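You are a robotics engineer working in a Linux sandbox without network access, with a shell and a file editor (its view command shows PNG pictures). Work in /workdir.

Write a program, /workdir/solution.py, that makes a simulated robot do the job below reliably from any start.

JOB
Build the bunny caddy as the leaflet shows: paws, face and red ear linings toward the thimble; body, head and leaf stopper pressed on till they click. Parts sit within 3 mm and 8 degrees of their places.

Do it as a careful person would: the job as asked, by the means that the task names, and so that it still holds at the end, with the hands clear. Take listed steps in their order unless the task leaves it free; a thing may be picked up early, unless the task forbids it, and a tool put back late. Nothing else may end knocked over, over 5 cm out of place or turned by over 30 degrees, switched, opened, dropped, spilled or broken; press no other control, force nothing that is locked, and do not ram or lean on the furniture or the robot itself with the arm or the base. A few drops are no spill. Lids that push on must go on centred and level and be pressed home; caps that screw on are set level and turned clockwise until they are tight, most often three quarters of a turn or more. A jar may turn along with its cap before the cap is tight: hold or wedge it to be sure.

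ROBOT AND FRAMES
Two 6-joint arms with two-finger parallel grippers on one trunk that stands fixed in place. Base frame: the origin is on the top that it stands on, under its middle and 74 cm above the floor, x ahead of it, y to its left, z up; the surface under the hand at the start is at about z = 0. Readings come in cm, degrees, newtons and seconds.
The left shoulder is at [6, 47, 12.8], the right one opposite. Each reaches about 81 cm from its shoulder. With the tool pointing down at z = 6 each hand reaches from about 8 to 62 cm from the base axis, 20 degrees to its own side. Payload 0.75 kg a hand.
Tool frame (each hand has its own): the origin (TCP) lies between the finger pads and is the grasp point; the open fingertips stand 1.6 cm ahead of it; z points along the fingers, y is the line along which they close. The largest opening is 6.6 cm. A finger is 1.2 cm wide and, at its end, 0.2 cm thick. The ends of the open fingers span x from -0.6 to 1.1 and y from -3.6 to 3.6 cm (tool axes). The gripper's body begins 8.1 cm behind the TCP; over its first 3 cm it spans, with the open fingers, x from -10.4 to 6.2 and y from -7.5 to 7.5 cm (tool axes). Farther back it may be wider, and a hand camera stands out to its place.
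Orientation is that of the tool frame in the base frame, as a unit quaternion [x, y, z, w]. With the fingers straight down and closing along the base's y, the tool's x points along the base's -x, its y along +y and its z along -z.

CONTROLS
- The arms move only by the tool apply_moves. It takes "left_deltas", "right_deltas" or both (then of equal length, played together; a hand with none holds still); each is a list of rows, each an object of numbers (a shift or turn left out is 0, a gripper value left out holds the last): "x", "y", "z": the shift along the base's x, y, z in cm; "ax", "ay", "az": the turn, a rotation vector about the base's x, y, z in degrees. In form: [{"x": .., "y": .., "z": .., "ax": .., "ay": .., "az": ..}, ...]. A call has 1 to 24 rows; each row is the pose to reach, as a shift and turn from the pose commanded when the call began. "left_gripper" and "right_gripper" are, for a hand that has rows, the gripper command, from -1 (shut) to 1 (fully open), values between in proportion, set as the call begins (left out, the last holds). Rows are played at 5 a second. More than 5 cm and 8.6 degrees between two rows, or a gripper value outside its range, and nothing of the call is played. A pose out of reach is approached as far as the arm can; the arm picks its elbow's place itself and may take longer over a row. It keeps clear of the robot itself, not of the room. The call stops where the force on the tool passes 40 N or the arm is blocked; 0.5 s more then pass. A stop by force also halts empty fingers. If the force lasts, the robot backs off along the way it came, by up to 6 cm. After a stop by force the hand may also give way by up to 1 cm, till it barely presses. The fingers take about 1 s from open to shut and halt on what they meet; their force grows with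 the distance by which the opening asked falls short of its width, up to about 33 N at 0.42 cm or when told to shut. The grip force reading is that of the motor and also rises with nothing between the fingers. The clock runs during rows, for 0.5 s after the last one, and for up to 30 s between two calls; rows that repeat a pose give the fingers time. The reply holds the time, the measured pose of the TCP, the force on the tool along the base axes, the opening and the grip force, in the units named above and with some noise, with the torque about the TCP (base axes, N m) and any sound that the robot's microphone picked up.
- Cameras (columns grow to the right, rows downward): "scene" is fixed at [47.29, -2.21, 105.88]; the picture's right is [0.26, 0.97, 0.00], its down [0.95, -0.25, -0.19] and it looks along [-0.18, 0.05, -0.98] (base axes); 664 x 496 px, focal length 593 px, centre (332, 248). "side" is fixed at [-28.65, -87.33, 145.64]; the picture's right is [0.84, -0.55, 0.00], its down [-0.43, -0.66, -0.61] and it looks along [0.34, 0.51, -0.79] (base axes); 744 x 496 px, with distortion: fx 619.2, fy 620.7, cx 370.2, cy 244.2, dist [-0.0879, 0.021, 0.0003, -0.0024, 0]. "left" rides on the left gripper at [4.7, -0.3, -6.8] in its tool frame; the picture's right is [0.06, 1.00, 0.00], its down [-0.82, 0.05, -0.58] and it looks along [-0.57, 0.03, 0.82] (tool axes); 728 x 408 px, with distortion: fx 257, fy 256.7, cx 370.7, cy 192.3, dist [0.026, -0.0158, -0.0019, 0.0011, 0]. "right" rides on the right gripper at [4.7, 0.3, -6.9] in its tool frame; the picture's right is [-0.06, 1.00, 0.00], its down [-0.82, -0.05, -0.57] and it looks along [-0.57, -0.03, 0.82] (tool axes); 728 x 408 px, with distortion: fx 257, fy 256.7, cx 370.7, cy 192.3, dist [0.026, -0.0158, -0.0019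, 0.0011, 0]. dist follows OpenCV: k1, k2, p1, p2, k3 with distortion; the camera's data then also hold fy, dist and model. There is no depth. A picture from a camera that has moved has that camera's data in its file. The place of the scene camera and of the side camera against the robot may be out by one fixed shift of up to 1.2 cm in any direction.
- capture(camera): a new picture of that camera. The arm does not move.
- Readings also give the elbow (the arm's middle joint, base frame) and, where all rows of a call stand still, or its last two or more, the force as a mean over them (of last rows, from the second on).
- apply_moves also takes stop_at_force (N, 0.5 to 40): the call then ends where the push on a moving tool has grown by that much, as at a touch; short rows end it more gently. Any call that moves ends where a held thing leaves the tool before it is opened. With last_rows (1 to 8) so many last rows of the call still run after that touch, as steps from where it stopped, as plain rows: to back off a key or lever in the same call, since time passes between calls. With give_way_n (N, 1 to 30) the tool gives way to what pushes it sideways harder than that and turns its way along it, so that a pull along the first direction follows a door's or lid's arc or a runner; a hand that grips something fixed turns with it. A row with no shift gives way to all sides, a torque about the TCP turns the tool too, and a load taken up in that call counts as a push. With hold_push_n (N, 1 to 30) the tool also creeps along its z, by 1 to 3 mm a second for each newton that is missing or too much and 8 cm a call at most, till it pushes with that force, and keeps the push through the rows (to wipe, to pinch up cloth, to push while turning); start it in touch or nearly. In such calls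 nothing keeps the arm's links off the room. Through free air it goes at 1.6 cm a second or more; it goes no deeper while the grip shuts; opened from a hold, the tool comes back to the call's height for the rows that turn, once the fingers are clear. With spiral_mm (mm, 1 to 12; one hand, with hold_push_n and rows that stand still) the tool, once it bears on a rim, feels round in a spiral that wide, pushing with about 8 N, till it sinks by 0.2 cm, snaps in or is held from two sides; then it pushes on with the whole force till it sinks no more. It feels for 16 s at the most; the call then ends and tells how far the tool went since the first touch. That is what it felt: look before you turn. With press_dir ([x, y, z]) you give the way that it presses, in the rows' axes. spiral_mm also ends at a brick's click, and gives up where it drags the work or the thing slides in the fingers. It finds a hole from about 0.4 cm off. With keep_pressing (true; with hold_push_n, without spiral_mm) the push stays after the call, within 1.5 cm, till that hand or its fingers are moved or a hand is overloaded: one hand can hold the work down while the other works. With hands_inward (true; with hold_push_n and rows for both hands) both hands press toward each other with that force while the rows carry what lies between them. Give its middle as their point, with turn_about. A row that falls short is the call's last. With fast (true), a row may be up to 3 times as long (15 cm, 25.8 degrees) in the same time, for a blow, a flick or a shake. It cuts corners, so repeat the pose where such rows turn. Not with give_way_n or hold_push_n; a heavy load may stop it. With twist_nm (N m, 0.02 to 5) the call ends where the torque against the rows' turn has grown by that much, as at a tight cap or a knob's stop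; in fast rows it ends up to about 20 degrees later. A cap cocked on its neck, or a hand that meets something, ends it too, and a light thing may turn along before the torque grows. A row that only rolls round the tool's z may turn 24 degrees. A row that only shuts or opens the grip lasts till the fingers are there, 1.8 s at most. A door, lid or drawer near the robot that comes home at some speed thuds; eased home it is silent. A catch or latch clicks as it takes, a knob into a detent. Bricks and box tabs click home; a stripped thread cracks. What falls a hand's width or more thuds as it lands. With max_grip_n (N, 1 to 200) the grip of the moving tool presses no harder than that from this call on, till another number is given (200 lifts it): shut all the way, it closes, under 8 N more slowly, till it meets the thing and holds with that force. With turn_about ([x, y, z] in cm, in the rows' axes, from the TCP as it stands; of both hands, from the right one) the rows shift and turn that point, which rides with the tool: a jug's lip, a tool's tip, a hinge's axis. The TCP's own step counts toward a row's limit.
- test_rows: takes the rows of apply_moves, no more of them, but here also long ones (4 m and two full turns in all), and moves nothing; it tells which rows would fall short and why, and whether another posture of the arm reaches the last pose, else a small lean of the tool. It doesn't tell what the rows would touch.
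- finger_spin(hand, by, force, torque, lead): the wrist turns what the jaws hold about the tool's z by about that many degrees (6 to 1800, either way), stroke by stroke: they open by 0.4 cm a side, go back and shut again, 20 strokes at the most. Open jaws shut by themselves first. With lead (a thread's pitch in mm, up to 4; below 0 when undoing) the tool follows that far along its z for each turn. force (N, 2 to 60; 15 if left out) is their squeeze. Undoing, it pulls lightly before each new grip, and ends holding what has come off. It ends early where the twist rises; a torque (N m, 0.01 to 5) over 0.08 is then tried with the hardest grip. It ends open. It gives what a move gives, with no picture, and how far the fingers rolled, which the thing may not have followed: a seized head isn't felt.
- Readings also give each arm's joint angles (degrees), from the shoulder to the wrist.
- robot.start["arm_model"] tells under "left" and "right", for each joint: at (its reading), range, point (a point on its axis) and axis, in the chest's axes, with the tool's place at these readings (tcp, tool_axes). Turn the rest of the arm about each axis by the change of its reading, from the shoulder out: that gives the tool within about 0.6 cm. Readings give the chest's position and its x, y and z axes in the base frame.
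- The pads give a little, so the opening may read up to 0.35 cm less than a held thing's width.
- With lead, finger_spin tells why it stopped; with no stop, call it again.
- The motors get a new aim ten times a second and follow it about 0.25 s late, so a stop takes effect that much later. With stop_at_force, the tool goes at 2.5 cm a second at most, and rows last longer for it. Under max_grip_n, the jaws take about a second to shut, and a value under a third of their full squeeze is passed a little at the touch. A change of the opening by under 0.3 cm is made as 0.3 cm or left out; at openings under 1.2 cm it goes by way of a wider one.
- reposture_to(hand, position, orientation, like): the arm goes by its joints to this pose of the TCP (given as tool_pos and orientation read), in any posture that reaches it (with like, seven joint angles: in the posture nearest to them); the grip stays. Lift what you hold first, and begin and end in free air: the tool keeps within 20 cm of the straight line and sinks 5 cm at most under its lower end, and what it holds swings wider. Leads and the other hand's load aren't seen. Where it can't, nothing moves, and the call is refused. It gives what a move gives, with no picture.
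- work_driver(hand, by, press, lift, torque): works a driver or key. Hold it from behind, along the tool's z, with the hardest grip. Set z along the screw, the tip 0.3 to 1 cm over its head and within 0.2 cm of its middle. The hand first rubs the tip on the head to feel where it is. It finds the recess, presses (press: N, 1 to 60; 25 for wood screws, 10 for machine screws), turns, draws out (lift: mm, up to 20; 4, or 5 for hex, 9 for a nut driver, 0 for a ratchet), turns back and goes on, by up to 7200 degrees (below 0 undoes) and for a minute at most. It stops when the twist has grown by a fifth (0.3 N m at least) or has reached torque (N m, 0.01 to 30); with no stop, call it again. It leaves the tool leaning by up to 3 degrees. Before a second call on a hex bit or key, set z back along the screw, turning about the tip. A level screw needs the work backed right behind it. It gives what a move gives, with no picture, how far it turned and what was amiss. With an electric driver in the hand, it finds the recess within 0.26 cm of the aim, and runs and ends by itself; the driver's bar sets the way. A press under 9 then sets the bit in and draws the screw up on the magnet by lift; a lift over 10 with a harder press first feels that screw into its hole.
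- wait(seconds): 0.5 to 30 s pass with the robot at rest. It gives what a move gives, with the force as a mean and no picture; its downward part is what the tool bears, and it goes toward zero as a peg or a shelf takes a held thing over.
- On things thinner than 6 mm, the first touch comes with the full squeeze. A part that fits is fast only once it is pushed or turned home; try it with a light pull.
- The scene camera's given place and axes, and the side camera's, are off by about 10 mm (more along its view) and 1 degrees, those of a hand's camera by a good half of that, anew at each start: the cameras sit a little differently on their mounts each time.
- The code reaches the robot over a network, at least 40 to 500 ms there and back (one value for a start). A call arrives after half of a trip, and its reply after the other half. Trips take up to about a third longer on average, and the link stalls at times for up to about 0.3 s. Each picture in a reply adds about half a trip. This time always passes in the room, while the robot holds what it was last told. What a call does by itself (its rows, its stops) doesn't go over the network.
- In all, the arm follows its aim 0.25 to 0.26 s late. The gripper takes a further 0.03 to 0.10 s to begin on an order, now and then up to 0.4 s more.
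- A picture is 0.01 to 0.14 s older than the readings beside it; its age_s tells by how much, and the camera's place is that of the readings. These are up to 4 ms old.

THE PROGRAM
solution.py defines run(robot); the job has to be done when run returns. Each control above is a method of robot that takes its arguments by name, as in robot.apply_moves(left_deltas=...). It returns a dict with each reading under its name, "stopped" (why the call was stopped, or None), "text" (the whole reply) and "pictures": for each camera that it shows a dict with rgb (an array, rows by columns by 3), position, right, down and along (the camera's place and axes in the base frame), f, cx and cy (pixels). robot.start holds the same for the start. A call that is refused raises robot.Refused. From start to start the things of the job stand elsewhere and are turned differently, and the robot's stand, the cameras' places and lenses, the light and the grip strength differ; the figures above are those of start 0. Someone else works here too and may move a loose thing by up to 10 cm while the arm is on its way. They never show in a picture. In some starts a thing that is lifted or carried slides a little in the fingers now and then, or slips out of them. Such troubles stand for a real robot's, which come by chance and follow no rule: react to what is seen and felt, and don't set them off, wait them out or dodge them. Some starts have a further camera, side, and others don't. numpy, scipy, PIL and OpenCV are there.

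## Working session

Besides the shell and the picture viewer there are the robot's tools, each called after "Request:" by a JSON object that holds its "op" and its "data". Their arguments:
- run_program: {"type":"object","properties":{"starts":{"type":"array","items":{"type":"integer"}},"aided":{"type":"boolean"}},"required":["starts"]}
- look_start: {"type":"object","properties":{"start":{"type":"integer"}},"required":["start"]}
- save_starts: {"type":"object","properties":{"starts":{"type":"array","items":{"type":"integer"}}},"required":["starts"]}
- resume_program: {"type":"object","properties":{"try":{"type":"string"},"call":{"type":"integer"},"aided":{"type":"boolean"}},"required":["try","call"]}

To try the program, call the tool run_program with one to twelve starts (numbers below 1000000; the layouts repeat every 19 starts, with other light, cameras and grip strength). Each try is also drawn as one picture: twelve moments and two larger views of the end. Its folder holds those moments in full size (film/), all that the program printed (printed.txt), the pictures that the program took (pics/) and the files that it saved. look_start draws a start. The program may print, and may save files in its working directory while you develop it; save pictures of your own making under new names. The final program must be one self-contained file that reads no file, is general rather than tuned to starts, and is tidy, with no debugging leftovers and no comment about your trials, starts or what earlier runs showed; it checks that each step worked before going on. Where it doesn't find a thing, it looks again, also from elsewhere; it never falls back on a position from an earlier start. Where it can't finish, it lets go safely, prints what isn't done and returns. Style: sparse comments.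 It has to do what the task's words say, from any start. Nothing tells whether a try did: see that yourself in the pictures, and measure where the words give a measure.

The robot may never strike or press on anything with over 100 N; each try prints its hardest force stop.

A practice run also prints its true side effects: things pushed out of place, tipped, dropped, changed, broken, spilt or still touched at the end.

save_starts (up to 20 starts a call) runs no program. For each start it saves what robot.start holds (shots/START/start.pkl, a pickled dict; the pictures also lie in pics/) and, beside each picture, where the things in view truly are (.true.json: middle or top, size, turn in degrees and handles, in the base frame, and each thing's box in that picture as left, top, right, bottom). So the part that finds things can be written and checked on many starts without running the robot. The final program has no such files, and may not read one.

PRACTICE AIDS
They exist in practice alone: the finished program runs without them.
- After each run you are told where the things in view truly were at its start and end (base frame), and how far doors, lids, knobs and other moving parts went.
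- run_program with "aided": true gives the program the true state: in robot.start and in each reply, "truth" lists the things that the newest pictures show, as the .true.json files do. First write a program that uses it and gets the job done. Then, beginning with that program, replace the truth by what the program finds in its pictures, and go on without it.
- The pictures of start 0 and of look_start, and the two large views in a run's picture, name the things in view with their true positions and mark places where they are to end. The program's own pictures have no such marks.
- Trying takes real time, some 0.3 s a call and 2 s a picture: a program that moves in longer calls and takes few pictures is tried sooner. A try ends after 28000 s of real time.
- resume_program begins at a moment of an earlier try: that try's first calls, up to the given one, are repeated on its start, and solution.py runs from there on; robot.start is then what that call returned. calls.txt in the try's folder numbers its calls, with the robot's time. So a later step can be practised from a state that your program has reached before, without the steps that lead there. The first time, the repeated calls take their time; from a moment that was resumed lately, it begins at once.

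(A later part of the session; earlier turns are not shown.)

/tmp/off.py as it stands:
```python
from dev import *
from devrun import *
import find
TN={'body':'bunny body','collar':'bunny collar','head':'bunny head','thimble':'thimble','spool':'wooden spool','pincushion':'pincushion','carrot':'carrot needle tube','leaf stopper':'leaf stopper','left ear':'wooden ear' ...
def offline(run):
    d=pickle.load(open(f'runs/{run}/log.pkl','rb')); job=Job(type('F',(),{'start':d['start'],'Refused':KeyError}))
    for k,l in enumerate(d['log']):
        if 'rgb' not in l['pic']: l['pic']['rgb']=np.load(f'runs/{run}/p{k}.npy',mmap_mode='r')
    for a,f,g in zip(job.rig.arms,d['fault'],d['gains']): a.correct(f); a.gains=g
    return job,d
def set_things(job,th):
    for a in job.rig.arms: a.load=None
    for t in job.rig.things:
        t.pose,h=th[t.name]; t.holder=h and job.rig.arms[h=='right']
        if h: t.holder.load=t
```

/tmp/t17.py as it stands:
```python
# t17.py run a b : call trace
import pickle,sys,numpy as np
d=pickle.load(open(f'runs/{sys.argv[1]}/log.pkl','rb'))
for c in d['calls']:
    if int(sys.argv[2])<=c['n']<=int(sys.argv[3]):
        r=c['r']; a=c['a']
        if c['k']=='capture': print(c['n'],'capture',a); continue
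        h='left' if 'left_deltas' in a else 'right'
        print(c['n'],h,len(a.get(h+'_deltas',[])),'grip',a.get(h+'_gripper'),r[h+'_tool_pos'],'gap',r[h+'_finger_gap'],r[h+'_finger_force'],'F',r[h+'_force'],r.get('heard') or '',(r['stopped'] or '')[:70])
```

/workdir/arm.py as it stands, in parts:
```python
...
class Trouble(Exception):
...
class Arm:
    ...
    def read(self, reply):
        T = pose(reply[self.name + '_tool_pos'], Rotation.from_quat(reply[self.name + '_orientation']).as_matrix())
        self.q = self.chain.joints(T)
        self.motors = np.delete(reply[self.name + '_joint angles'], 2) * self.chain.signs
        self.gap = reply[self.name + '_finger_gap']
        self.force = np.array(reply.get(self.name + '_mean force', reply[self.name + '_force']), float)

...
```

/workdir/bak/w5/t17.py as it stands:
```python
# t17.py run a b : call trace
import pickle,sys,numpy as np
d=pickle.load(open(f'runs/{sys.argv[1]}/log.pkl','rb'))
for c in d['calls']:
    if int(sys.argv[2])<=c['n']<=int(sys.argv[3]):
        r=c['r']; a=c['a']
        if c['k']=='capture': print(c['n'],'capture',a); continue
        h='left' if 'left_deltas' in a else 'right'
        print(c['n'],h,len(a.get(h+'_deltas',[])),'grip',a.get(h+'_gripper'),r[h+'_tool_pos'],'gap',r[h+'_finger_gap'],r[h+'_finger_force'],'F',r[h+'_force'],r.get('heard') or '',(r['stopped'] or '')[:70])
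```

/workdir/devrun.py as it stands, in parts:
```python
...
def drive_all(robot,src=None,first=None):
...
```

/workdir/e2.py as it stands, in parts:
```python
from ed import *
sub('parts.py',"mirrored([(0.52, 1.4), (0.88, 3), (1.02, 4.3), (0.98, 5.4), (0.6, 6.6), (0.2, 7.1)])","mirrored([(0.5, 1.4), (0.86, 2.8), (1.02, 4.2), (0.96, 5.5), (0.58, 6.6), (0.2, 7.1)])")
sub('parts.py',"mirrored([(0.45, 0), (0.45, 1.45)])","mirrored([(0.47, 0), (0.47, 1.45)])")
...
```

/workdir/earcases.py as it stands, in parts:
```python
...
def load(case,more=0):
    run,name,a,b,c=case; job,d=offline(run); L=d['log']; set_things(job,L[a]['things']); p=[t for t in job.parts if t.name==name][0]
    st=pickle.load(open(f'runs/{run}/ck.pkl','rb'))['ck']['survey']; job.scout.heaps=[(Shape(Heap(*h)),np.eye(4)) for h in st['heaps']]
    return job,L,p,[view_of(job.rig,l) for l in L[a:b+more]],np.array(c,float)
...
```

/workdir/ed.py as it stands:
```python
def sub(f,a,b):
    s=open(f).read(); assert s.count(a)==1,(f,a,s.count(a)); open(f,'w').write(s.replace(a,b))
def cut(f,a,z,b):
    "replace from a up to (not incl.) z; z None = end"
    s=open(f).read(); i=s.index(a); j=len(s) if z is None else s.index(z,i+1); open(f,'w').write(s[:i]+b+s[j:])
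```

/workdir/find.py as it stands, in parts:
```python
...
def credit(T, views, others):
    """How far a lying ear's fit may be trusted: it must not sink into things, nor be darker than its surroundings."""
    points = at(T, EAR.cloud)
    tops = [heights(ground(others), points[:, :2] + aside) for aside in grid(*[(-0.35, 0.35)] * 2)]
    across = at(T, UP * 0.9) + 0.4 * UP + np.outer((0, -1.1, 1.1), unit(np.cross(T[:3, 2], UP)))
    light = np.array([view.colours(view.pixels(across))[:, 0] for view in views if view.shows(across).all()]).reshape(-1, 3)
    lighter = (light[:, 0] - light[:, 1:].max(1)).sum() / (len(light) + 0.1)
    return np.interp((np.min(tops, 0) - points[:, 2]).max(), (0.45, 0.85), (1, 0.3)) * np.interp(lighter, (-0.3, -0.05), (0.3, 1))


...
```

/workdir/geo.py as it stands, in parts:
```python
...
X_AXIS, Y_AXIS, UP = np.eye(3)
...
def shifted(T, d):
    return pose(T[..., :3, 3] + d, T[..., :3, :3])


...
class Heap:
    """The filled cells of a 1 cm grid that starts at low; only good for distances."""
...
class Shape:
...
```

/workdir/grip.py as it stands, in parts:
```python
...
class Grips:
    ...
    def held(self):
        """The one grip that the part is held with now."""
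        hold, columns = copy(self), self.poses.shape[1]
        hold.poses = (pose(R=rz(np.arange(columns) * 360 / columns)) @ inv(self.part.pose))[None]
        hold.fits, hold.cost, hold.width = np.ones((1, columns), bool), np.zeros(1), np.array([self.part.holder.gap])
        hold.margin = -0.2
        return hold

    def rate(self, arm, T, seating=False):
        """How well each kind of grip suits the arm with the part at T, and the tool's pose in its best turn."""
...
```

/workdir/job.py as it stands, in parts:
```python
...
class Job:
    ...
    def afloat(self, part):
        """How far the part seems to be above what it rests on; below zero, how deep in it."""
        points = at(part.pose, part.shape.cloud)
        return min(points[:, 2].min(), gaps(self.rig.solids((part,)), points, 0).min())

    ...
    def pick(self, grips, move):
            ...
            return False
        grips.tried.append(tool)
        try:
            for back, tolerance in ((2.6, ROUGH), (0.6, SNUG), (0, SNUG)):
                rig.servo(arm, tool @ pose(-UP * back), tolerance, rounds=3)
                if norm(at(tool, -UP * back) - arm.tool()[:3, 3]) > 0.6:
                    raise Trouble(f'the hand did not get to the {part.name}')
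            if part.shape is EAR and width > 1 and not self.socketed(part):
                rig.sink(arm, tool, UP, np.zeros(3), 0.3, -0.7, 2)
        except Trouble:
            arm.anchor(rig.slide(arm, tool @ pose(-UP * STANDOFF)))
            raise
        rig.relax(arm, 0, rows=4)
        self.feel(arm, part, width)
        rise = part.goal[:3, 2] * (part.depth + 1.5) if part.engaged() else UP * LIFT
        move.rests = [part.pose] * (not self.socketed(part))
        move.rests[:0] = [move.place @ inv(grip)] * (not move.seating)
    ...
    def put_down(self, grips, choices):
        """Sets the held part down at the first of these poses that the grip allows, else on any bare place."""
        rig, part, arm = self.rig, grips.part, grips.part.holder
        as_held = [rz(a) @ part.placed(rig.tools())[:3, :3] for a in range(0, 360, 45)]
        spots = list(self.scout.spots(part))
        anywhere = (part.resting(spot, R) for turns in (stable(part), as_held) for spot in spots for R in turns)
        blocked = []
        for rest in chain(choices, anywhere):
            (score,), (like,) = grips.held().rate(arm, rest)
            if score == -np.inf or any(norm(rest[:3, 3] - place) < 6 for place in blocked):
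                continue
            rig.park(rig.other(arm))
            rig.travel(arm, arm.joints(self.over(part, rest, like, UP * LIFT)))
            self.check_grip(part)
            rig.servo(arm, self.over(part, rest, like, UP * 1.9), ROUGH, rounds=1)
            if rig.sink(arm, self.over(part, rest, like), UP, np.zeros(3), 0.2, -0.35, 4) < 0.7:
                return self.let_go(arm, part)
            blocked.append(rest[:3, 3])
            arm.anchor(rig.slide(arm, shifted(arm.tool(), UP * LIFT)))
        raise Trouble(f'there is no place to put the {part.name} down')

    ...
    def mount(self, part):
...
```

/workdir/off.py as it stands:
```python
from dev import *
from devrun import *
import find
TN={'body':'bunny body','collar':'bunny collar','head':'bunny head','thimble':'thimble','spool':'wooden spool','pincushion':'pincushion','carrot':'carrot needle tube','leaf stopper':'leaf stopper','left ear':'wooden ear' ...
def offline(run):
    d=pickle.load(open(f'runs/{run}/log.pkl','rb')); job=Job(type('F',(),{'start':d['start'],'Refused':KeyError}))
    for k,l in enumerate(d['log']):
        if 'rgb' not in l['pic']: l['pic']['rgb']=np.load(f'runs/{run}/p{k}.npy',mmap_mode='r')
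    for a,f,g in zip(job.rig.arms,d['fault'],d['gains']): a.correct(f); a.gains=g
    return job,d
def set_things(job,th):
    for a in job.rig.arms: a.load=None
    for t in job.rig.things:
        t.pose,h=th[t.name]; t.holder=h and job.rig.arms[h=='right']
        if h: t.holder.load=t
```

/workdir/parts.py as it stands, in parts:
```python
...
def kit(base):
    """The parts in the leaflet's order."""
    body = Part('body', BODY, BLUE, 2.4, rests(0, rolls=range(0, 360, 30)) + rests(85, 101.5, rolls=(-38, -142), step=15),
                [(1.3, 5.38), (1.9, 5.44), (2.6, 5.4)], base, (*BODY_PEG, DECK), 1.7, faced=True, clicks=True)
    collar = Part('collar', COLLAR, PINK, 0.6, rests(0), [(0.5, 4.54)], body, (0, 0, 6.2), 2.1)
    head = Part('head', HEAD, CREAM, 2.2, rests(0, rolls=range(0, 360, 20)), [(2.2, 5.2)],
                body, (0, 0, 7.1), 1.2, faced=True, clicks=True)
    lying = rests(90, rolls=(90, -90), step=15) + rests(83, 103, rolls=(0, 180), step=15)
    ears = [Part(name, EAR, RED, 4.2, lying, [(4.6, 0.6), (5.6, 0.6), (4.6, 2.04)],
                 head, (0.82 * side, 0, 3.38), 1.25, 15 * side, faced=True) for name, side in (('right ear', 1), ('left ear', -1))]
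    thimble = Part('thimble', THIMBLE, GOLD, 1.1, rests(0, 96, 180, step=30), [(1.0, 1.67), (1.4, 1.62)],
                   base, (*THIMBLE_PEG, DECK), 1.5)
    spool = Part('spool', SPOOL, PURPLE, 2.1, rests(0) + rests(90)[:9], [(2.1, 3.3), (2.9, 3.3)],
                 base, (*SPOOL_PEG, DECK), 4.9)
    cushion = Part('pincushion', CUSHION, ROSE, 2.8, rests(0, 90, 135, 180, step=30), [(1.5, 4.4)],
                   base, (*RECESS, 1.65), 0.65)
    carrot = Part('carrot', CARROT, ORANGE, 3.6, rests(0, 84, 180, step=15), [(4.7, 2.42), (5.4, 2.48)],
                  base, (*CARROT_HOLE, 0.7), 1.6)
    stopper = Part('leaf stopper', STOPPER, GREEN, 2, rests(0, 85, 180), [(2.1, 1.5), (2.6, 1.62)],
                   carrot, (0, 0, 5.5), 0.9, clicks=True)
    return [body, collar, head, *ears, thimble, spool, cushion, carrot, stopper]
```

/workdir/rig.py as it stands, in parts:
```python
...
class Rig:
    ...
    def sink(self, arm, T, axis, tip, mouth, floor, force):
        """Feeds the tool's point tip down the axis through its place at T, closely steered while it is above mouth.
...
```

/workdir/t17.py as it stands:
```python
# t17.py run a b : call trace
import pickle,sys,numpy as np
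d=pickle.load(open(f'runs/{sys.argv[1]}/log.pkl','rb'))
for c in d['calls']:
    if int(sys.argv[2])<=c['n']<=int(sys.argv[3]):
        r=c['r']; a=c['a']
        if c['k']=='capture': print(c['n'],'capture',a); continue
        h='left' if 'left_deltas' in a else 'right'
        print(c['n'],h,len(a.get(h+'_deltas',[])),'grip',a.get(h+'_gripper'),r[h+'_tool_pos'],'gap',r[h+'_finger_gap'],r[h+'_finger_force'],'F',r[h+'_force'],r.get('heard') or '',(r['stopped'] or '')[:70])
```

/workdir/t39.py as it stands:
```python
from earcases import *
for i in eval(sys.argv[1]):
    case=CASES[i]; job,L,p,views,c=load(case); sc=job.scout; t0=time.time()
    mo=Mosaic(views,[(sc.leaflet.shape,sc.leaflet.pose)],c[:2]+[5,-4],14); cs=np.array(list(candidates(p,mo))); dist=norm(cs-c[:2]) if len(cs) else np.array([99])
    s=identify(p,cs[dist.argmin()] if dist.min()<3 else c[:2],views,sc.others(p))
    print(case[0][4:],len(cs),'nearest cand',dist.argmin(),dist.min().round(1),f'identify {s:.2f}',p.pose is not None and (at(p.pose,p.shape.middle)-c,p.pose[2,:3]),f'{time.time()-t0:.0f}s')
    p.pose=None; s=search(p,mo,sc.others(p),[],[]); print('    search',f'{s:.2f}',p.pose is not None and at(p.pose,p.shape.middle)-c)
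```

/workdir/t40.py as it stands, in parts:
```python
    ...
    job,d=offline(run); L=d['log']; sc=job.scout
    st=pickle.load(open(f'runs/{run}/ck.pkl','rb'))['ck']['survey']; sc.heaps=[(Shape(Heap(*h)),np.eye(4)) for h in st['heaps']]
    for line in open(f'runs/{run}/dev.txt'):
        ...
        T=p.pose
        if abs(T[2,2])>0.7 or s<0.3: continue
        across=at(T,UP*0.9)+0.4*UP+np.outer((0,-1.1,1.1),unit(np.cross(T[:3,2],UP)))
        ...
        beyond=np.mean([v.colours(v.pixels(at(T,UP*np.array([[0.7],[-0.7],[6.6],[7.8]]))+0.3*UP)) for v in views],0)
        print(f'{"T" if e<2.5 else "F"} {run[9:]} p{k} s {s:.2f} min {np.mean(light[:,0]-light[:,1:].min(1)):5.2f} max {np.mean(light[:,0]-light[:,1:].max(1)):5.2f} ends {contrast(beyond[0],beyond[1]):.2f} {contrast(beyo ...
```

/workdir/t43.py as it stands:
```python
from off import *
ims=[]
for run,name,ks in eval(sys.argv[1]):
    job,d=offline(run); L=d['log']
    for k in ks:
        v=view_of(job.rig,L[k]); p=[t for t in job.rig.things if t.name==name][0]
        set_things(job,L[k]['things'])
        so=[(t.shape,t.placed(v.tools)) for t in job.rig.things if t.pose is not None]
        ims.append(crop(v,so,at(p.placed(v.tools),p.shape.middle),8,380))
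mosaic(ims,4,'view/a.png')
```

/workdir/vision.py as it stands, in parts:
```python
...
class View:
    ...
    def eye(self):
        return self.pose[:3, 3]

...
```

```bash
cd /workdir && cat > d4.py <<'E'
from devrun import *
import json
def run(robot):
    run_,ck,n,name,last,upto=json.load(open('/workdir/res.json'))
    def first(tap,job):
        tap.n=n
        for a in job.rig.arms: a.read(robot.start); a.command=a.q
        p=[p for p in job.parts if p.name==name][0]; p.pose=None; p.last=np.array(last)
        for p in job.parts:
            if p not in job.done: job.mount(p)
            if p.name==upto: raise Trouble('enough')
    drive_all(robot,(run_,ck),first)
E
echo '["024_start47","head",282,"right ear",[38.3,28.6,14.2],"right ear"]' > res.json; ./b devrun.py d4.py; sed -n 280,284p runs/024_start47/calls.txt | cut -c1-100
```

```text
280 491.8 s apply_moves
281 493.4 s apply_moves
282 495.1 s apply_moves
283 496.7 s apply_moves
284 498.3 s apply_moves
```

Request:
{"op": "resume_program", "data": {"try": "024_start47", "call": 282, "aided": true}}

```text
start 47: the program ran to its end; ended at 1060 s after 338 calls; force stops 0; side effects: none; picture: runs/025_start47/film.png
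truly, at the start (base frame, cm): caddy base middle [27.7, 4.7, 3.7], turned -89.0 degrees; bunny collar middle [26.2, 32.4, 1.3], turned -88.0 degrees; wooden ear middle [34.6, 35.7, 4.4], turned -88.0 degrees; wooden ear middle [34.8, 28.7, 4.4], turned -88.0 degrees; pincushion middle [29.5, -18.7, 2.8], turned 45.0 degrees; wooden spool middle [42.8, -26.4, 1.6], turned -99.0 degrees; thimble middle [13.7, 2.8, 1.1], turned 50.0 degrees; carrot needle tube middle [2.7, -14.2, 3.2], turned 38.0 degrees; bunny body middle [10.6, 32.0, 2.0], turned 167.0 degrees; bunny head middle [49.1, 33.2, 2.4], turned -86.0 degrees; leaf stopper middle [19.8, -41.8, 0.8], turned -86.0 degrees; bunny parts board middle [27.7, 32.0, 1.1], turned -88.0 degrees; caddy notions parts board middle [28.6, -24.4, 1.2], turned -90.0 degrees; leaflet middle [55.3, 4.8, 13.3], turned -84.0 degrees
truly, at the end (base frame, cm): caddy base middle [27.6, 4.7, 3.7], turned -89.0 degrees; bunny collar middle [29.4, 4.8, 9.0], turned 138.0 degrees; wooden ear middle [29.5, 2.8, 16.1], turned -89.0 degrees; wooden ear middle [35.2, 28.1, 4.4], turned -91.0 degrees; pincushion middle [29.5, -18.7, 2.8], turned 45.0 degrees; wooden spool middle [42.8, -26.4, 1.6], turned -99.0 degrees; thimble middle [13.7, 2.8, 1.1], turned 50.0 degrees; carrot needle tube middle [2.7, -14.2, 3.2], turned 38.0 degrees; bunny body middle [29.9, 4.7, 6.5], turned -89.0 degrees; bunny head middle [29.4, 4.7, 11.8], turned -89.0 degrees; leaf stopper middle [19.8, -41.8, 0.8], turned -86.0 degrees; bunny parts board middle [28.1, 31.4, 1.1], turned -89.0 degrees; doll quilt middle [29.1, -53.2, 1.9], its own corners [[26.7, -57.5, 0.1], [20.2, -52.1, 0.1], [42.2, -53.3, 0.1], [37.4, -64.7, 0.1]], 26% lying open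; caddy notions parts board middle [28.6, -24.4, 1.2], turned -90.0 degrees
Stopped: enough
done 4 calls 620 pics 43
```

```bash
cd /workdir && grep -v " servo" runs/025_start47/dev.txt | cut -c1-220
```

```text
 296 p5     close look right ear [38.1 27.7  1.8] 2
 296 p5   FOUND right ear [38.3 27.8  2.1] tilt 76 ([38.7, 27.6, 1.6], -70.0, 69)
 305 p7     confirm 2 0.67 [-0.22 -0.03 -0.69 -0.41  4.91 -0.03] at [38.2 27.8  1.7] tilt 72 ([38.7, 27.6, 1.6], -70.0, 69)
 313 p7     sink mouth 0.3 -> -0.70 rot [-0.1 -1.   0.3] h/side/Fz -27/8/4 -39/7/4 -70/13/4 []
 315 p7   pick right ear True left REST score -4.9 tilts 16 2 h 4.6 cost 2.22 w 2.04 gap 1.95
 318 p8     regard 1 True 0.43 n 130 d [ 0.04  0.02  0.27 -2.25  6.94 -0.43]
 331 p8     sink mouth 0.2 -> 0.20 rot [-1.8 -5.2  0.6] h/side/Fz 162/10/-3 132/7/-2 92/13/-2 65/23/-2 58/18/-3 60/16/-4 58/7/-2 54/11/-0 46/12/2 24/12/2 22/12/4 20/13/7 []
 334 p8   put_down right ear [38.4 27.6  1.9]
 341 p10    confirm 2 0.67 [ 0.12 -0.14 -0.07 -0.35 -0.01 -1.37] at [38.4 27.6  1.8] tilt 76 ([38.9, 27.5, 1.6], -72.0, 69)
 352 p10    sink mouth 0.3 -> -0.83 rot [-0.2 -0.5  0.5] h/side/Fz -22/6/4 -35/4/4 -58/6/5 -83/8/5 []
 354 p10  pick right ear True left REST score -6.1 tilts 16 2 h 4.6 cost 2.22 w 2.04 gap 1.95
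 357 p11    regard 1 True 0.39 n 153 d [-0.03 -0.03  0.22 -3.9   0.89  0.02]
 369 p11    sink mouth 0.2 -> -0.15 rot [-2.3 -5.1  1.6] h/side/Fz 161/11/-2 125/9/-2 68/23/-3 70/17/-3 59/6/-1 34/7/-2 18/5/-2 0/1/-1 -5/5/0 -15/11/2 -15/12/5 []
 372 p11  put_down right ear [38.7 27.5  1.7]
 378 p13    confirm 2 0.67 [ 0.07 -0.16 -0.15 -1.57  3.64 -1.76] at [38.8 27.5  1.8] tilt 76 ([39.2, 27.4, 1.5], -73.0, 70)
 387 p13    sink mouth 0.3 -> -0.95 rot [-0.2 -0.6  0.1] h/side/Fz -19/9/4 -46/21/4 -69/24/5 -95/30/4 []
 389 p13  pick right ear True left REST score -7.2 tilts 17 6 h 4.6 cost 2.22 w 2.04 gap 1.98
 392 p14    regard 1 True 0.41 n 153 d [-0.01 -0.03  0.18 -3.21  3.02 -0.47]
 406 p14    sink mouth 0.2 -> -0.03 rot [-2.3 -5.7  2.2] h/side/Fz 165/17/-2 125/14/-2 69/23/-3 64/11/-3 65/12/-4 67/12/-4 50/15/-2 39/5/-3 33/12/-1 8/10/-1 -3/13/0 -4/15/3 -3/22/5 []
 409 p14  put_down right ear [39.1 27.5  1.8]
 416 p16    confirm 2 0.68 [ 0.05 -0.13 -0.79  6.28 10.74 -4.72] at [39.2 27.5  1.5] tilt 72 ([39.6, 27.4, 1.4], -73.0, 71)
 416 p16  pick right ear False left REST score -7.3 tilts 14 2 h 4.6 cost 2.22 w 2.04 gap 2.79
 422 p18    confirm 4 0.69 [-0.05 -0.02 -0.16  0.72  1.01 -0.44] at [39.1 27.5  1.4] tilt 72 ([39.6, 27.4, 1.4], -73.0, 71)
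 434 p18    sink mouth 0.3 -> -0.79 rot [-0.3  0.2  0.1] h/side/Fz -29/6/5 -60/6/4 -79/6/4 []
 436 p18  pick right ear True left REST score -6.8 tilts 4 14 h 4.6 cost 2.22 w 2.04 gap 1.95
 439 p19    regard 1 True 0.45 n 115 d [ 0.16 -0.    0.01  1.75  2.59 -0.6 ]
 453 p19    sink mouth 0.2 -> -0.14 rot [-0.6 -1.8 -0.3] h/side/Fz 135/20/3 98/10/4 68/5/4 42/13/4 39/11/2 35/12/3 32/9/4 25/4/6 9/26/5 -4/20/7 -14/23/16 -14/23/19 []
 456 p19  put_down right ear [39.4 27.5  1.3]
 463 p21    confirm 2 0.68 [ 0.35 -0.1   0.41  5.91 -9.35  1.63] at [39.7 27.3  1. ] tilt 84 ([40.1, 27.1, 0.9], -71.0, 80)
 463 p21  pick right ear False left REST score -7.7 tilts 3 14 h 4.6 cost 2.22 w 2.04 gap 2.76
 470 p23    confirm 4 0.74 [ 0.03  0.01 -0.31 -4.58  2.58  0.46] at [39.7 27.3  1. ] tilt 80 ([40.1, 27.1, 0.9], -71.0, 80)
 480 p23    sink mouth 0.3 -> -0.58 rot [ 0.   0.3 -0. ] h/side/Fz -23/6/2 -44/15/2 -56/23/6 -58/33/9 []
 482 p23  pick right ear True left REST score -7.2 tilts 6 2 h 4.6 cost 2.22 w 2.04 gap 1.95
 485 p24    regard 1 True 0.38 n 105 d [ 0.15 -0.2  -0.42  1.07  3.88 -2.05]
 494 p24    sink mouth 0.2 -> 0.21 rot [0.8 0.8 0. ] h/side/Fz 133/3/2 90/16/3 72/20/4 44/5/1 21/8/3 21/2/8 22/13/10 21/18/13 []
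 497 p24  put_down right ear [13.6 10.5  0.5]
 503 p26    confirm 2 0.78 [-0.04  0.04 -0.05 -0.23 -0.57  0.18] at [13.6 10.5  0.4] tilt 90 ([13.9, 10.4, 0.3], -120.0, 90)
 511 p26    sink mouth 0.3 -> -0.20 rot [-0.1  0.4 -0. ] h/side/Fz -18/7/6 -20/18/12 []
 513 p26  pick right ear True left seat score -6.8 tilts 37 53 h 4.6 cost 2.22 w 2.04 gap 1.8
 518 p27    regard 1 True 0.37 n 95 d [ 0.6  -0.08 -1.14 -4.94  7.44 -4.79]
 529 p30    measure 3 [0.22 0.67 0.63] n [452 323 185] d [0. 0. 0. 0. 0. 0.] 
 529 p30    regard 3 True 0.55 n 528 d [-0.08  0.08  1.63  5.14 -7.53  5.26]
 539 p33    measure 3 [0.57 0.8  0.77] n [502 170 224] d [ 0.02  0.03 -0.1   1.45  0.62  1.17] 
 549 p33    sink mouth 1.25 -> -0.03 rot [-0.5 -0.8 -0.2] h/side/Fz 215/5/3 151/4/2 146/3/3 110/1/3 75/1/2 30/3/2 1/3/4 1/2/3 1/3/7 -3/13/9 []
 554 p35    measure 2 [0.69 0.53 0.63] n [347  43 142] d [ 0.   -0.02 -0.06  1.29  0.33  0.19] 
 554 p35  inspect right ear (array([ 0.02, -0.06,  4.21,  0.93]), True) False ([29.5, 2.8, 16.1], 91.0, 19)
 564 p37    confirm 2 0.55 [ 0.02  0.01  0.02 -0.21 -0.19  1.91] at [29.   2.9 16.2] tilt 19 ([29.5, 2.8, 16.1], 91.0, 19)
 573 p37  pick right ear True right seat score -1.3 tilts 19 15 h 4.6 cost 0.16 w 0.6 gap 0.48
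 577 p38    regard 1 True 0.80 n 80 d [ 0.07 -0.02  0.11 -0.06  1.57  0.15]
 591 p41    measure 3 [0.46 0.84 0.68] n [278 306 426] d [-0.06 -0.01 -0.09  0.15 -1.31 -0.01] 
 607 p41    sink mouth 1.25 -> -0.09 rot [ 1.2  0.  -0.2] h/side/Fz 231/4/5 196/7/5 167/8/5 165/19/4 164/22/3 144/16/-1 143/12/3 117/11/5 103/9/7 96/7/8 80/7/6 32/3/4 -9/7/7 -9/9/10 -9/9/11 -9/9/12 []
 612 p43    measure 2 [0.56 0.84 0.66] n [320 176 255] d [ 0.02  0.03 -0.02  1.46  0.32  0.04] 
 612 p43  inspect right ear (array([ 0.06, -0.03,  4.63,  0.19]), True) False ([29.5, 2.8, 16.1], -89.0, 19)
 612 p43  [right ear] t 579 cpu 85
 612 p43  STOPPED enough
```

```bash
cd /workdir && python - <<'E'
from ed import *
sub('job.py',"(score,), (like,) = grips.held().rate(arm, rest)\n","(score,), (like,) = grips.held().rate(arm, shifted(rest, 0.3 * UP))\n")
sub('job.py',"rig.sink(arm, tool, UP, np.zeros(3), 0.3, -0.7, 2)","rig.sink(arm, tool, UP, np.zeros(3), 0.3, -0.55, 2)")
E
echo '["024_start39","head",364,"right ear",[35.2,9.1,16.2],"right ear"]' > res.json; ./b devrun.py d4.py
```

```text
(no output)
```

Request:
{"op": "resume_program", "data": {"try": "024_start39", "call": 364, "aided": true}}

```text
start 39: the program ran to its end; ended at 1503 s after 368 calls; force stops 0; side effects: none; picture: runs/026_start39/film.png
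truly, at the start (base frame, cm): caddy base middle [26.7, 2.9, 3.7], turned -98.0 degrees; bunny collar middle [29.0, 33.6, 1.3], turned -85.0 degrees; wooden ear middle [37.1, 37.4, 4.4], turned -85.0 degrees; wooden ear middle [37.8, 30.4, 4.4], turned -85.0 degrees; pincushion middle [39.7, -2.2, 2.0], turned 31.0 degrees; wooden spool middle [26.9, -33.7, 2.9], turned 126.0 degrees; thimble middle [31.2, -45.5, 1.1], turned 41.0 degrees; carrot needle tube middle [41.6, 12.0, 3.2], turned -154.0 degrees; bunny body middle [16.2, 24.1, 2.0], turned -153.0 degrees; bunny head middle [21.7, 48.2, 2.4], turned 151.0 degrees; leaf stopper middle [13.8, -17.8, 0.8], turned 81.0 degrees; caddy notions parts board middle [27.7, -25.5, 1.2], turned -90.0 degrees; leaflet middle [56.7, -1.5, 13.3], turned -87.0 degrees; bunny parts board middle [30.5, 33.3, 1.1], turned -85.0 degrees
truly, at the end (base frame, cm): caddy base middle [26.7, 2.7, 3.7], turned -98.0 degrees; bunny collar middle [28.5, 2.4, 9.0], turned 76.0 degrees; wooden ear middle [37.1, 37.4, 4.4], turned -85.0 degrees; wooden ear middle [28.5, 0.4, 16.1], turned -96.0 degrees; pincushion middle [39.7, -2.2, 2.0], turned 31.0 degrees; wooden spool middle [27.0, -33.7, 2.9], turned 126.0 degrees; thimble middle [31.2, -45.5, 1.1], turned 41.0 degrees; carrot needle tube middle [41.6, 12.0, 3.2], turned -154.0 degrees; bunny body middle [29.0, 2.4, 6.5], turned -95.0 degrees; bunny head middle [28.5, 2.4, 11.8], turned -96.0 degrees; leaf stopper middle [13.8, -17.8, 0.8], turned 81.0 degrees; bunny parts board middle [30.4, 33.3, 1.1], turned -85.0 degrees; doll quilt middle [29.1, -53.2, 1.9], its own corners [[26.7, -57.5, 0.1], [20.2, -52.1, 0.1], [42.3, -53.2, 0.1], [37.5, -64.7, 0.1]], 26% lying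 open; caddy notions parts board middle [27.7, -25.5, 1.2], turned -90.0 degrees
Stopped: enough
done 4 calls 732 pics 84
```

```bash
cd /workdir && grep -v " servo" runs/026_start39/dev.txt | cut -c1-190
```

```text
 378 p5     close look right ear [36.   6.8  0.9] 2
 384 p7     close look right ear [37.1 21.8  1.8] 2
 391 p9     close look right ear [38.   0.3  1.5] 2
 410 p15    close look right ear [35.9  4.9  0.9] 2
 410 p15  FOUND right ear [35.9  5.1  0.9] tilt 83 ([36.9, 4.0, 0.3], -176.0, 90)
 417 p17    confirm 2 0.37 [  2.03   1.14  -0.48 -15.87  83.25  35.29] at [36.6  5.8  0.9] tilt 75 ([36.9, 4.0, 0.3], -176.0, 90)
 417 p17  pick right ear False left seat score -3.4 tilts 19 49 h 4.6 cost 0.66 w 0.6 gap 1.26
 430 p17    sink mouth 0.15 -> -0.78 rot [-0.7 -0.9 -0.1] h/side/Fz 61/16/4 36/8/3 33/9/2 32/9/2 11/10/3 -11/2/3 -36/4/3 -57/4/3 -61/6/2 -78/5/4 []
 432 p17  DRAGGED right ear
 432 p17  advance TROUBLE no grip was found for the right ear
 448 p22    close look right ear [46.3  4.   1.9] 2
 455 p24    close look right ear [46.2  9.1  1.3] 2
 461 p26    close look right ear [39.1  4.1  0.3] 2
 461 p26  FOUND right ear [39.1  4.1  0.2] tilt 91 ([39.1, 3.6, 0.3], -177.0, 90)
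 469 p28    confirm 4 0.71 [-0.05  0.06 -0.01 -2.27  0.04  0.74] at [39.1  4.2  0.3] tilt 89 ([39.1, 3.6, 0.3], -177.0, 90)
 476 p28    sink mouth 0.3 -> -0.17 rot [-0.3 -0.4  0.2] h/side/Fz -17/10/2 []
 478 p28  pick right ear True left REST score -5.9 tilts 12 10 h 4.6 cost 2.22 w 2.04 gap 1.96
 481 p29    regard 1 True 0.53 n 186 d [ 0.06 -0.1  -0.59 -0.18  3.38 -0.72]
 492 p29    sink mouth 0.2 -> 0.19 rot [-0.4  0.  -0.2] h/side/Fz 153/14/4 109/9/5 79/8/4 62/5/5 41/7/5 41/6/8 29/5/7 21/5/10 19/9/14 []
 495 p29  put_down right ear [12.7  6.   0.5]
 504 p31    confirm 2 0.58 [ 0.25 -0.12 -0.11  2.54 -3.56 -0.84] at [12.9  5.8  0.4] tilt 90 ([12.9, 5.4, 0.3], -151.0, 90)
 512 p31    sink mouth 0.3 -> 0.21 rot [-0.1 -0.1  0.1] h/side/Fz 21/18/7 []
 516 p31  pick TROUBLE the fingers do not hold the right ear
 516 p31  advance TROUBLE the fingers do not hold the right ear
 533 p36    close look right ear [11.6  8.2  0.3] 2
 533 p36  FOUND right ear [11.6  8.3  0.7] tilt 92 ([11.6, 7.9, 0.3], -152.0, 90)
 542 p38    confirm 2 0.58 [-0.02 -0.02 -0.38 -2.36  1.51  0.14] at [11.5  8.2  0.4] tilt 90 ([11.6, 7.9, 0.3], -152.0, 90)
 554 p38    sink mouth 0.3 -> 0.19 rot [ 0.5 -0.4 -0.4] h/side/Fz 19/35/15 []
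 558 p38  pick TROUBLE the fingers do not hold the right ear
 558 p38  advance TROUBLE the fingers do not hold the right ear
 577 p43    close look right ear [21.3 14.3  3.7] 2
 583 p45    close look right ear [10.4 11.7  0.9] 2
 602 p51    close look right ear [19.4 28.7  1. ] 2
 608 p53    close look right ear [32.4 -2.9  3.5] 2
 614 p55    close look right ear [10.5 12.6  1.1] 2
 644 p67    close look right ear [ 17.1 -45.7   0.9] 2
 644 p67  FOUND right ear [ 16.9 -46.    0.9] tilt 83 ([10.2, 11.2, 0.3], -149.0, 90)
 644 p67  drag TROUBLE there is no way to get at the right ear
 644 p67  advance TROUBLE there is no way to get at the right ear
 662 p72    close look right ear [25.3 -8.4  2.5] 2
 669 p74    close look right ear [23.9 20.8  0.9] 2
 675 p76    close look right ear [10.4 11.6  0.7] 2
 675 p76  FOUND right ear [10.1 11.5  0.4] tilt 91 ([10.2, 11.2, 0.3], -149.0, 90)
 686 p78    confirm 2 0.53 [ 0.01 -0.06 -0.15 -2.75  1.47  0.12] at [10.1 11.5  0.4] tilt 90 ([10.2, 11.2, 0.3], -149.0, 90)
 693 p78    sink mouth 0.3 -> 0.12 rot [ 0.3 -0.6 -0.2] h/side/Fz 12/26/4 []
 695 p78  pick right ear True right seat score -8.0 tilts 47 45 h 4.6 cost 2.22 w 2.04 gap 1.81
 698 p79    regard 1 True 0.43 n 150 d [-0.41  0.02  0.21  1.94  0.08 -2.62]
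 708 p82    measure 3 [0.55 0.77 0.74] n [398 190 235] d [-0.18  0.    0.2  -0.85 -0.29  1.29] 
 718 p82    sink mouth 1.25 -> -0.02 rot [ 0.9 -1.   1.6] h/side/Fz 173/2/4 132/3/3 130/4/3 103/8/5 73/6/4 37/4/4 11/9/5 -2/15/8 -2/16/8 -2/23/11 []
 723 p84    measure 2 [0.52 0.79 0.67] n [303  91 167] d [ 0.04  0.01 -0.02  1.45 -0.08 -4.03] 
 723 p84  inspect right ear (array([ 0.05, -0.02,  4.91,  2.43]), True) False ([28.5, 0.4, 16.1], -96.0, 20)
 723 p84  [right ear] t 893 cpu 248
 723 p84  STOPPED enough
```

```bash
cd /workdir && OMP_NUM_THREADS=1 python t17.py 026_start39 505 517 | cut -c1-200;  OMP_NUM_THREADS=1 python t17.py 026_start39 548 558 | cut -c1-200;  OMP_NUM_THREADS=1 python t43.py "[('026_start39','right ear',[29,30,34,35,36,37,65,66])]"
```

```text
505 right 5 grip None [13.81, 1.99, 3.38] gap 3.89 0.1 F [2.6, 6.1, 1.6]  
506 right 6 grip None [13.32, 3.19, 2.25] gap 3.89 0.1 F [-1.7, -9.9, 3.3]  
507 right 3 grip None [13.35, 3.38, 1.95] gap 3.89 0.0 F [-3.7, -9.9, 3.5]  
508 right 3 grip None [13.32, 3.36, 1.95] gap 3.89 0.0 F [-4.9, -10.9, 1.8]  
509 right 3 grip None [13.18, 3.8, 1.77] gap 3.89 0.1 F [-1.6, -9.1, 3.5]  
510 right 3 grip None [13.16, 3.82, 1.73] gap 3.89 0.0 F [-1.2, -8.6, 5.4]  
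511 right 3 grip None [13.15, 3.84, 1.74] gap 3.89 0.1 F [-3.1, -8.6, 4.7]  
512 right 3 grip None [13.17, 3.83, 1.73] gap 3.92 0.3 F [0.1, -8.3, 8.8]  
513 right 4 grip -1.0 [13.12, 3.76, 1.67] gap 0.0 24.5 F [0.6, -0.2, 0.7]  
514 right 2 grip None [13.11, 3.64, 1.59] gap 0.0 24.3 F [-4.6, -6.2, 0.7]  
515 right 3 grip -0.5151515151515151 [13.12, 3.67, 1.66] gap 1.55 0.0 F [-1.4, -0.5, 0.7]  
516 right 9 grip None [14.34, 1.17, 4.08] gap 1.59 0.2 F [3.0, 12.9, -5.4]  
517 left 5 grip None [24.28, 39.46, 26.88] gap 6.55 0.0 F [-0.6, 0.3, -2.1]  
548 right 3 grip None [12.17, 5.74, 1.75] gap 3.96 0.0 F [-3.0, -12.2, 3.9]  
549 right 3 grip None [12.41, 5.75, 1.8] gap 3.96 0.1 F [-4.1, -8.9, 2.7]  
550 right 3 grip None [12.41, 5.78, 1.82] gap 3.96 0.0 F [-1.4, -4.6, 1.7]  
551 right 3 grip None [12.31, 5.83, 1.72] gap 3.92 0.0 F [-3.4, -14.9, 6.4]  
552 right 3 grip None [12.29, 6.07, 1.72] gap 3.92 0.0 F [-0.4, -16.2, 8.6]  
553 right 3 grip None [12.28, 6.18, 1.69] gap 3.89 0.2 F [3.4, -9.2, 12.2]  
554 right 3 grip None [12.29, 6.35, 1.66] gap 3.85 0.1 F [5.8, -4.8, 15.3]  
555 right 4 grip -1.0 [11.98, 6.49, 1.59] gap 0.0 25.3 F [0.0, -2.2, 1.9]  
556 right 2 grip None [11.67, 6.58, 1.57] gap 0.0 25.8 F [0.2, -4.0, 4.0]  
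557 right 3 grip -0.5151515151515151 [11.16, 6.67, 1.59] gap 1.59 0.0 F [-0.7, -4.7, 2.6]  
558 right 9 grip None [12.24, 4.54, 3.5] gap 1.59 0.1 F [2.9, 13.1, -5.6]  
```

View /workdir/view/a.png

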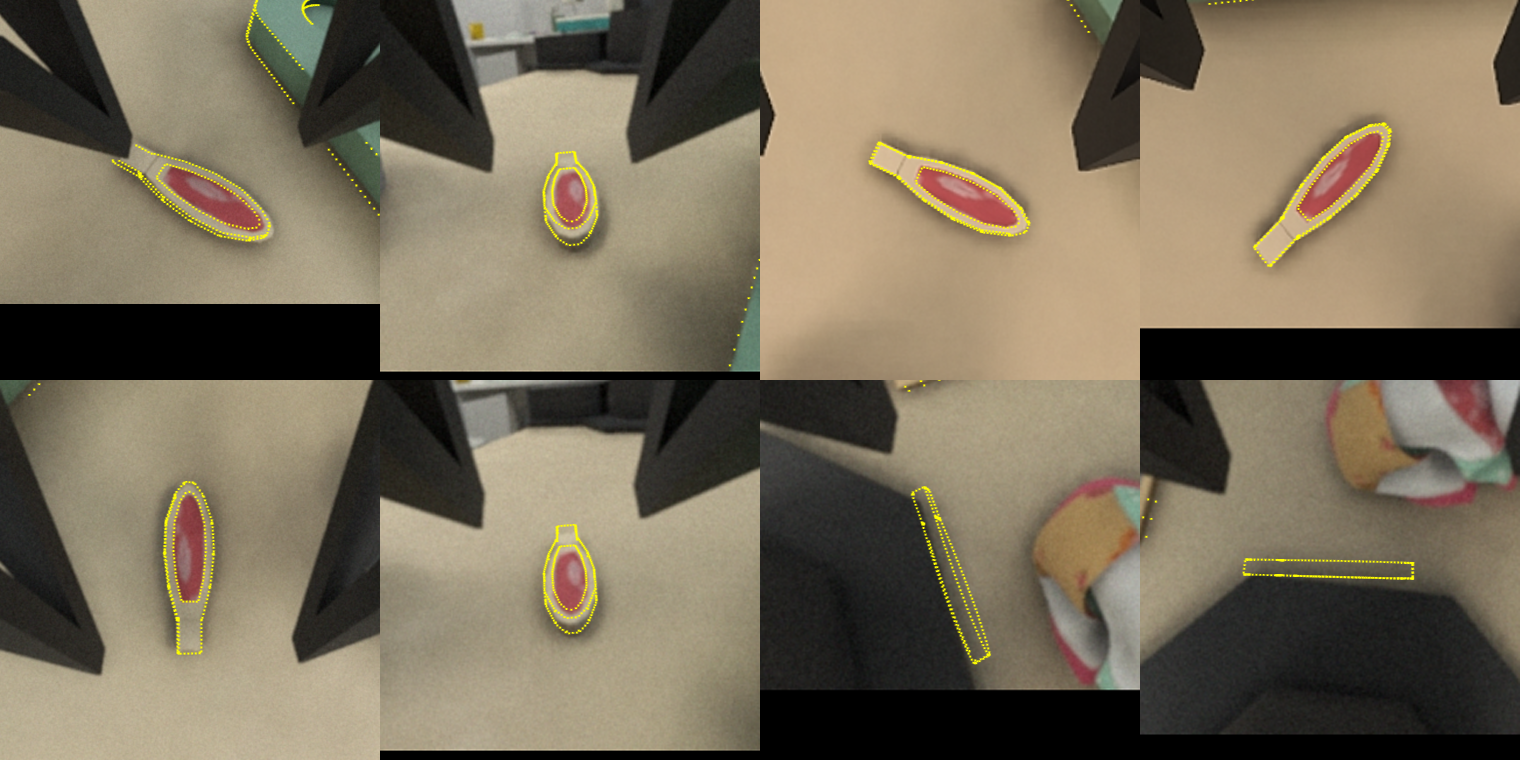

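```bash
cd /workdir && python - <<'E'
from ed import *
sub('parts.py','(4.6, 2.04)','(3.9, 2.04)')
sub('t40.py',"afl {job.afloat(p):.1f}'","afl {job.afloat(p):.1f} up {-T[2,1]:.1f}'")
sub('t40.py',"st=pickle.load(open(f'runs/{run}/ck.pkl','rb'))['ck']['survey']; sc.heaps=[(Shape(Heap(*h)),np.eye(4)) for h in st['heaps']]","n0=0")
sub('t40.py',"if abs(T[2,2])>0.7 or s<0.3: continue","if abs(T[2,2])>0.7 or s<0.27: continue")
E
export OMP_NUM_THREADS=1; (python t40.py 023_start39 023_start47 023_start49 023_start54 023_start55 > /tmp/a.txt &); python t40.py 023_start56 024_start39 024_start47 024_start56 026_start39 > /tmp/b.txt; sleep 20; cat /tmp/a.txt /tmp/b.txt | sort | cut -c1-100
```

```text
F 39 p111 s 0.35 min  0.58 max  0.10 ends 0.02 0.12 afl 0.1 up -0.0
F 39 p198 s 0.29 min   nan max   nan ends 0.08 0.34 afl 0.0 up 0.0
F 39 p22 s 0.29 min -0.07 max -0.20 ends 0.09 0.02 afl -0.0 up 0.0
F 39 p5 s 0.29 min  0.05 max -0.03 ends 0.32 0.18 afl 0.0 up 0.0
F 39 p67 s 0.41 min   nan max   nan ends 0.35 0.10 afl -0.0 up 0.0
F 39 p79 s 0.35 min  0.35 max -0.06 ends 0.03 0.07 afl -0.0 up -0.0
F 39 p95 s 0.28 min  0.03 max -0.05 ends 0.20 0.32 afl -0.0 up -1.0
F 47 p130 s 0.50 min   nan max   nan ends 0.06 0.30 afl -0.0 up 0.0
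F 47 p199 s 0.34 min   nan max   nan ends 0.03 0.05 afl -0.0 up 0.0
F 47 p30 s 0.28 min  0.28 max -0.03 ends 0.03 0.12 afl 0.1 up 0.0
F 47 p80 s 0.38 min  0.43 max  0.42 ends 0.29 0.08 afl 0.4 up -0.1
T 39 p101 s 0.77 min  0.59 max  0.22 ends 0.23 0.93 afl -0.3 up 1.0
T 39 p106 s 0.66 min  0.27 max  0.20 ends 0.27 0.30 afl -0.1 up -0.0
T 39 p106 s 0.72 min  0.59 max  0.20 ends 0.20 0.75 afl -0.1 up 1.0
T 39 p115 s 0.72 min  0.49 max  0.29 ends 0.19 0.79 afl 0.1 up 1.0
T 39 p140 s 0.70 min  0.40 max  0.32 ends 0.20 1.17 afl 0.2 up 1.0
T 39 p141 s 0.55 min  0.36 max  0.25 ends 0.17 0.14 afl -0.5 up -0.0
T 39 p15 s 0.38 min  0.14 max  0.11 ends 0.20 0.04 afl -0.0 up 0.0
T 39 p166 s 0.71 min  0.10 max -0.02 ends 0.24 0.43 afl 0.1 up -0.0
T 39 p168 s 0.87 min  0.31 max  0.29 ends 0.37 0.20 afl -0.2 up 0.1
T 39 p204 s 0.52 min  0.37 max  0.24 ends 0.10 0.22 afl -0.1 up 0.0
T 39 p206 s 0.75 min  0.30 max  0.23 ends 0.33 0.22 afl -0.4 up 0.0
T 39 p26 s 0.77 min  0.29 max  0.18 ends 0.16 0.22 afl -0.3 up 1.0
T 39 p36 s 0.73 min  0.22 max  0.21 ends 0.13 0.71 afl 0.3 up 1.0
T 39 p76 s 0.65 min  0.24 max  0.19 ends 0.15 1.07 afl 0.0 up 1.0
T 39 p86 s 0.73 min  0.59 max  0.23 ends 0.20 0.82 afl 0.1 up 1.0
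T 39 p88 s 0.71 min  0.38 max  0.25 ends 0.32 0.28 afl 0.0 up 0.0
T 39 p90 s 0.44 min  0.10 max -0.14 ends 0.26 0.52 afl 0.1 up 0.0
T 47 p101 s 0.65 min  0.36 max  0.21 ends 0.18 0.70 afl -0.1 up 0.9
T 47 p65 s 0.68 min  0.33 max  0.24 ends 0.20 0.73 afl 0.0 up -0.9
T 47 p70 s 0.67 min  0.39 max  0.30 ends 0.28 0.74 afl -0.2 up -0.9
T 47 p75 s 0.65 min  0.29 max  0.22 ends 0.25 0.80 afl -0.0 up -1.0
T 47 p80 s 0.64 min  0.32 max  0.28 ends 0.22 1.21 afl -0.0 up -1.0
T 47 p85 s 0.78 min  0.27 max  0.21 ends 0.20 1.22 afl 0.5 up -1.0
T 47 p99 s 0.57 min  0.28 max  0.21 ends 0.18 0.77 afl -0.1 up 0.9
T 49 p110 s 0.78 min  0.34 max  0.20 ends 0.16 0.17 afl -0.1 up -1.0
T 49 p77 s 0.74 min  0.34 max  0.20 ends 0.15 0.18 afl -0.2 up -1.0
T 49 p86 s 0.83 min  0.31 max  0.21 ends 0.16 0.19 afl -0.1 up -1.0
T 49 p98 s 0.84 min  0.25 max  0.20 ends 0.17 0.17 afl -0.1 up -1.0
T 56 p133 s 0.65 min  0.75 max  0.54 ends 0.37 1.20 afl 0.1 up -1.0
T 56 p138 s 0.59 min  0.57 max  0.43 ends 0.23 0.90 afl 0.0 up -1.0
T 56 p143 s 0.64 min  0.73 max  0.66 ends 0.21 1.62 afl 0.1 up -1.0
T 56 p148 s 0.59 min  0.73 max  0.59 ends 0.17 0.84 afl 0.2 up -1.0
T 56 p153 s 0.70 min  0.78 max  0.65 ends 0.27 1.00 afl 0.1 up -0.9
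T 56 p158 s 0.66 min  0.67 max  0.60 ends 0.21 0.88 afl 0.1 up -0.9
numpy/_core/fromnumeric.py:3860: RuntimeWarning: Mean of empty slice.
  return _methods._mean(a, axis=axis, dtype=dtype,
numpy/_core/_methods.py:144: RuntimeWarning: invalid value encountered in scalar divide
  ret = ret.dtype.type(ret / rcount)
numpy/_core/fromnumeric.py:3860: RuntimeWarning: Mean of empty slice.
  return _methods._mean(a, axis=axis, dtype=dtype,
numpy/_core/_methods.py:144: RuntimeWarning: invalid value encountered in scalar divide
  ret = ret.dtype.type(ret / rcount)
```

```bash
cd /workdir && python - <<'E'
from ed import *
sub('find.py',"np.interp(lighter, (-0.3, -0.05), (0.3, 1))","np.interp(lighter, (-0.2, 0.1), (0.3, 1))")
E
export OMP_NUM_THREADS=1; (timeout 550 python t39.py "[0,1,2,3]" > /tmp/a.txt 2>&1 &) ; timeout 550 python t39.py "[4,5,7,8]"; sleep 8; cat /tmp/a.txt; cat t19.py
```

```text
start56 6 nearest cand 2 1.8 identify 0.61 (array([ 0.12, -0.35,  0.29]), array([-0.11,  0.91, -0.4 ])) 2s
    search 0.61 [ 0.12 -0.35  0.29]
start39 16 nearest cand 6 1.5 identify 0.53 (array([-0.06, -0.28,  0.  ]), array([ 0.99, -0.  ,  0.12])) 3s
    search 0.53 [-0.06 -0.28  0.  ]
start49 13 nearest cand 3 2.1 identify 0.44 (array([ 0.16, -0.31,  0.01]), array([0., 1., 0.])) 2s
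    search 0.66 [ 0.11 -0.17 -0.01]
start54 11 nearest cand 6 2.2 identify 0.72 (array([0.19, 0.04, 0.15]), array([ 0.06,  1.  , -0.03])) 2s
    search 0.72 [0.19 0.04 0.15]
start47 13 nearest cand 0 1.1 identify 0.31 (array([-0.49,  0.09,  0.06]), array([ 0., -1.,  0.])) 2s
    search 0.32 [-3.69 -7.25  0.71]
start49 13 nearest cand 0 1.4 identify 0.28 (array([-0.1 , -0.2 ,  0.12]), array([ 0.2 , -0.98, -0.01])) 2s
    search 0.50 [ 12.55 -14.88   2.02]
start54 5 nearest cand 1 2.1 identify 0.71 (array([ 0.39, -0.03,  0.21]), array([ 0.13,  0.97, -0.2 ])) 2s
    search 0.71 [ 0.39 -0.03  0.21]
start55 13 nearest cand 6 2.5 identify 0.14 (array([-1.61, -0.01, -0.68]), array([0., 1., 0.])) 2s
    search 0.30 [  5.82 -17.14   0.37]
F 49 p180 s 0.42 min  0.19 max  0.04 ends 0.18 0.02 afl -0.2 up 0.0
F 49 p182 s 0.34 min  0.74 max -0.07 ends 0.11 0.03 afl 1.0 up 0.1
T 54 p78 s 0.84 min  0.23 max  0.20 ends 0.18 0.21 afl -0.3 up -1.0
T 54 p89 s 0.76 min  0.31 max  0.16 ends 0.71 0.19 afl -0.1 up -1.0
T 54 p170 s 0.60 min  0.82 max  0.70 ends 0.82 0.75 afl -0.0 up -1.0
F 54 p267 s 0.32 min  0.22 max -0.04 ends 0.12 0.12 afl 0.8 up 0.2
F 54 p301 s 0.31 min   nan max   nan ends 0.03 0.20 afl 0.0 up 0.0
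T 55 p145 s 0.47 min  0.03 max -0.08 ends 0.09 0.03 afl -0.2 up 0.0
T 55 p171 s 0.87 min  0.30 max  0.23 ends 0.24 0.17 afl -0.3 up 0.0
# survey detection offline, first 14+14 views
from off import *
import find
for run in sys.argv[1:]:
    job,d=offline(run); rig=job.rig; sc=job.scout
    L=[l for l in d['log'] if l['tag']==''][1:29]; views=[view_of(rig,dict(l)) for l in L]
    sc.base.pose=pickle.load(open(f'runs/{run}/ck.pkl','rb'))['ck']['survey']['things']['base'][0]
    tr={}
    for l in L:
        for t in l['truth']: tr.setdefault(t['name'],{})[tuple(t.get('centre',()))]=t
    sc.spot_leaflet(views); sc.spot_boards(views); s=''; t0=time.time()
    mo=Mosaic(views,[(sc.leaflet.shape,sc.leaflet.pose)])
    for p in sorted(sc.parts,key=lambda part:(part.shape in (HEAD, THIMBLE))+2*(part.shape is EAR)):
        r=search(p,mo,sc.others(p),sc.usual_places(p)); Ts=list(tr[TN[p.name]].values())
        s+=f' {p.name[:5]} {r:.2f}'
        bad=p.pose is None
        if not bad:
            c=at(p.pose,p.shape.middle); T=min(Ts,key=lambda t:norm(t['centre']-c))
            bad=norm(c-T['centre'])>1.6 or abs(angle(p.pose[:3,2],UP)-T['tilt'])>15
        if bad or p.shape is HEAD:
            C=np.array(list(candidates(p,mo))).reshape(-1,2); e=norm(C-Ts[0]['centre'][:2])
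            s+=f'({"WRONG " if bad else ""}{np.round(Ts[0]["centre"])} rank {e.argmin() if len(e) else None}/{len(e)} {e.min() if len(e) else 0:.1f})'
            if bad: p.pose=None
    print(run[4:],[x.pose is not None for x in (sc.leaflet,*sc.boards)].count(False),s,f'{time.time()-t0:.0f}s',flush=True)
```

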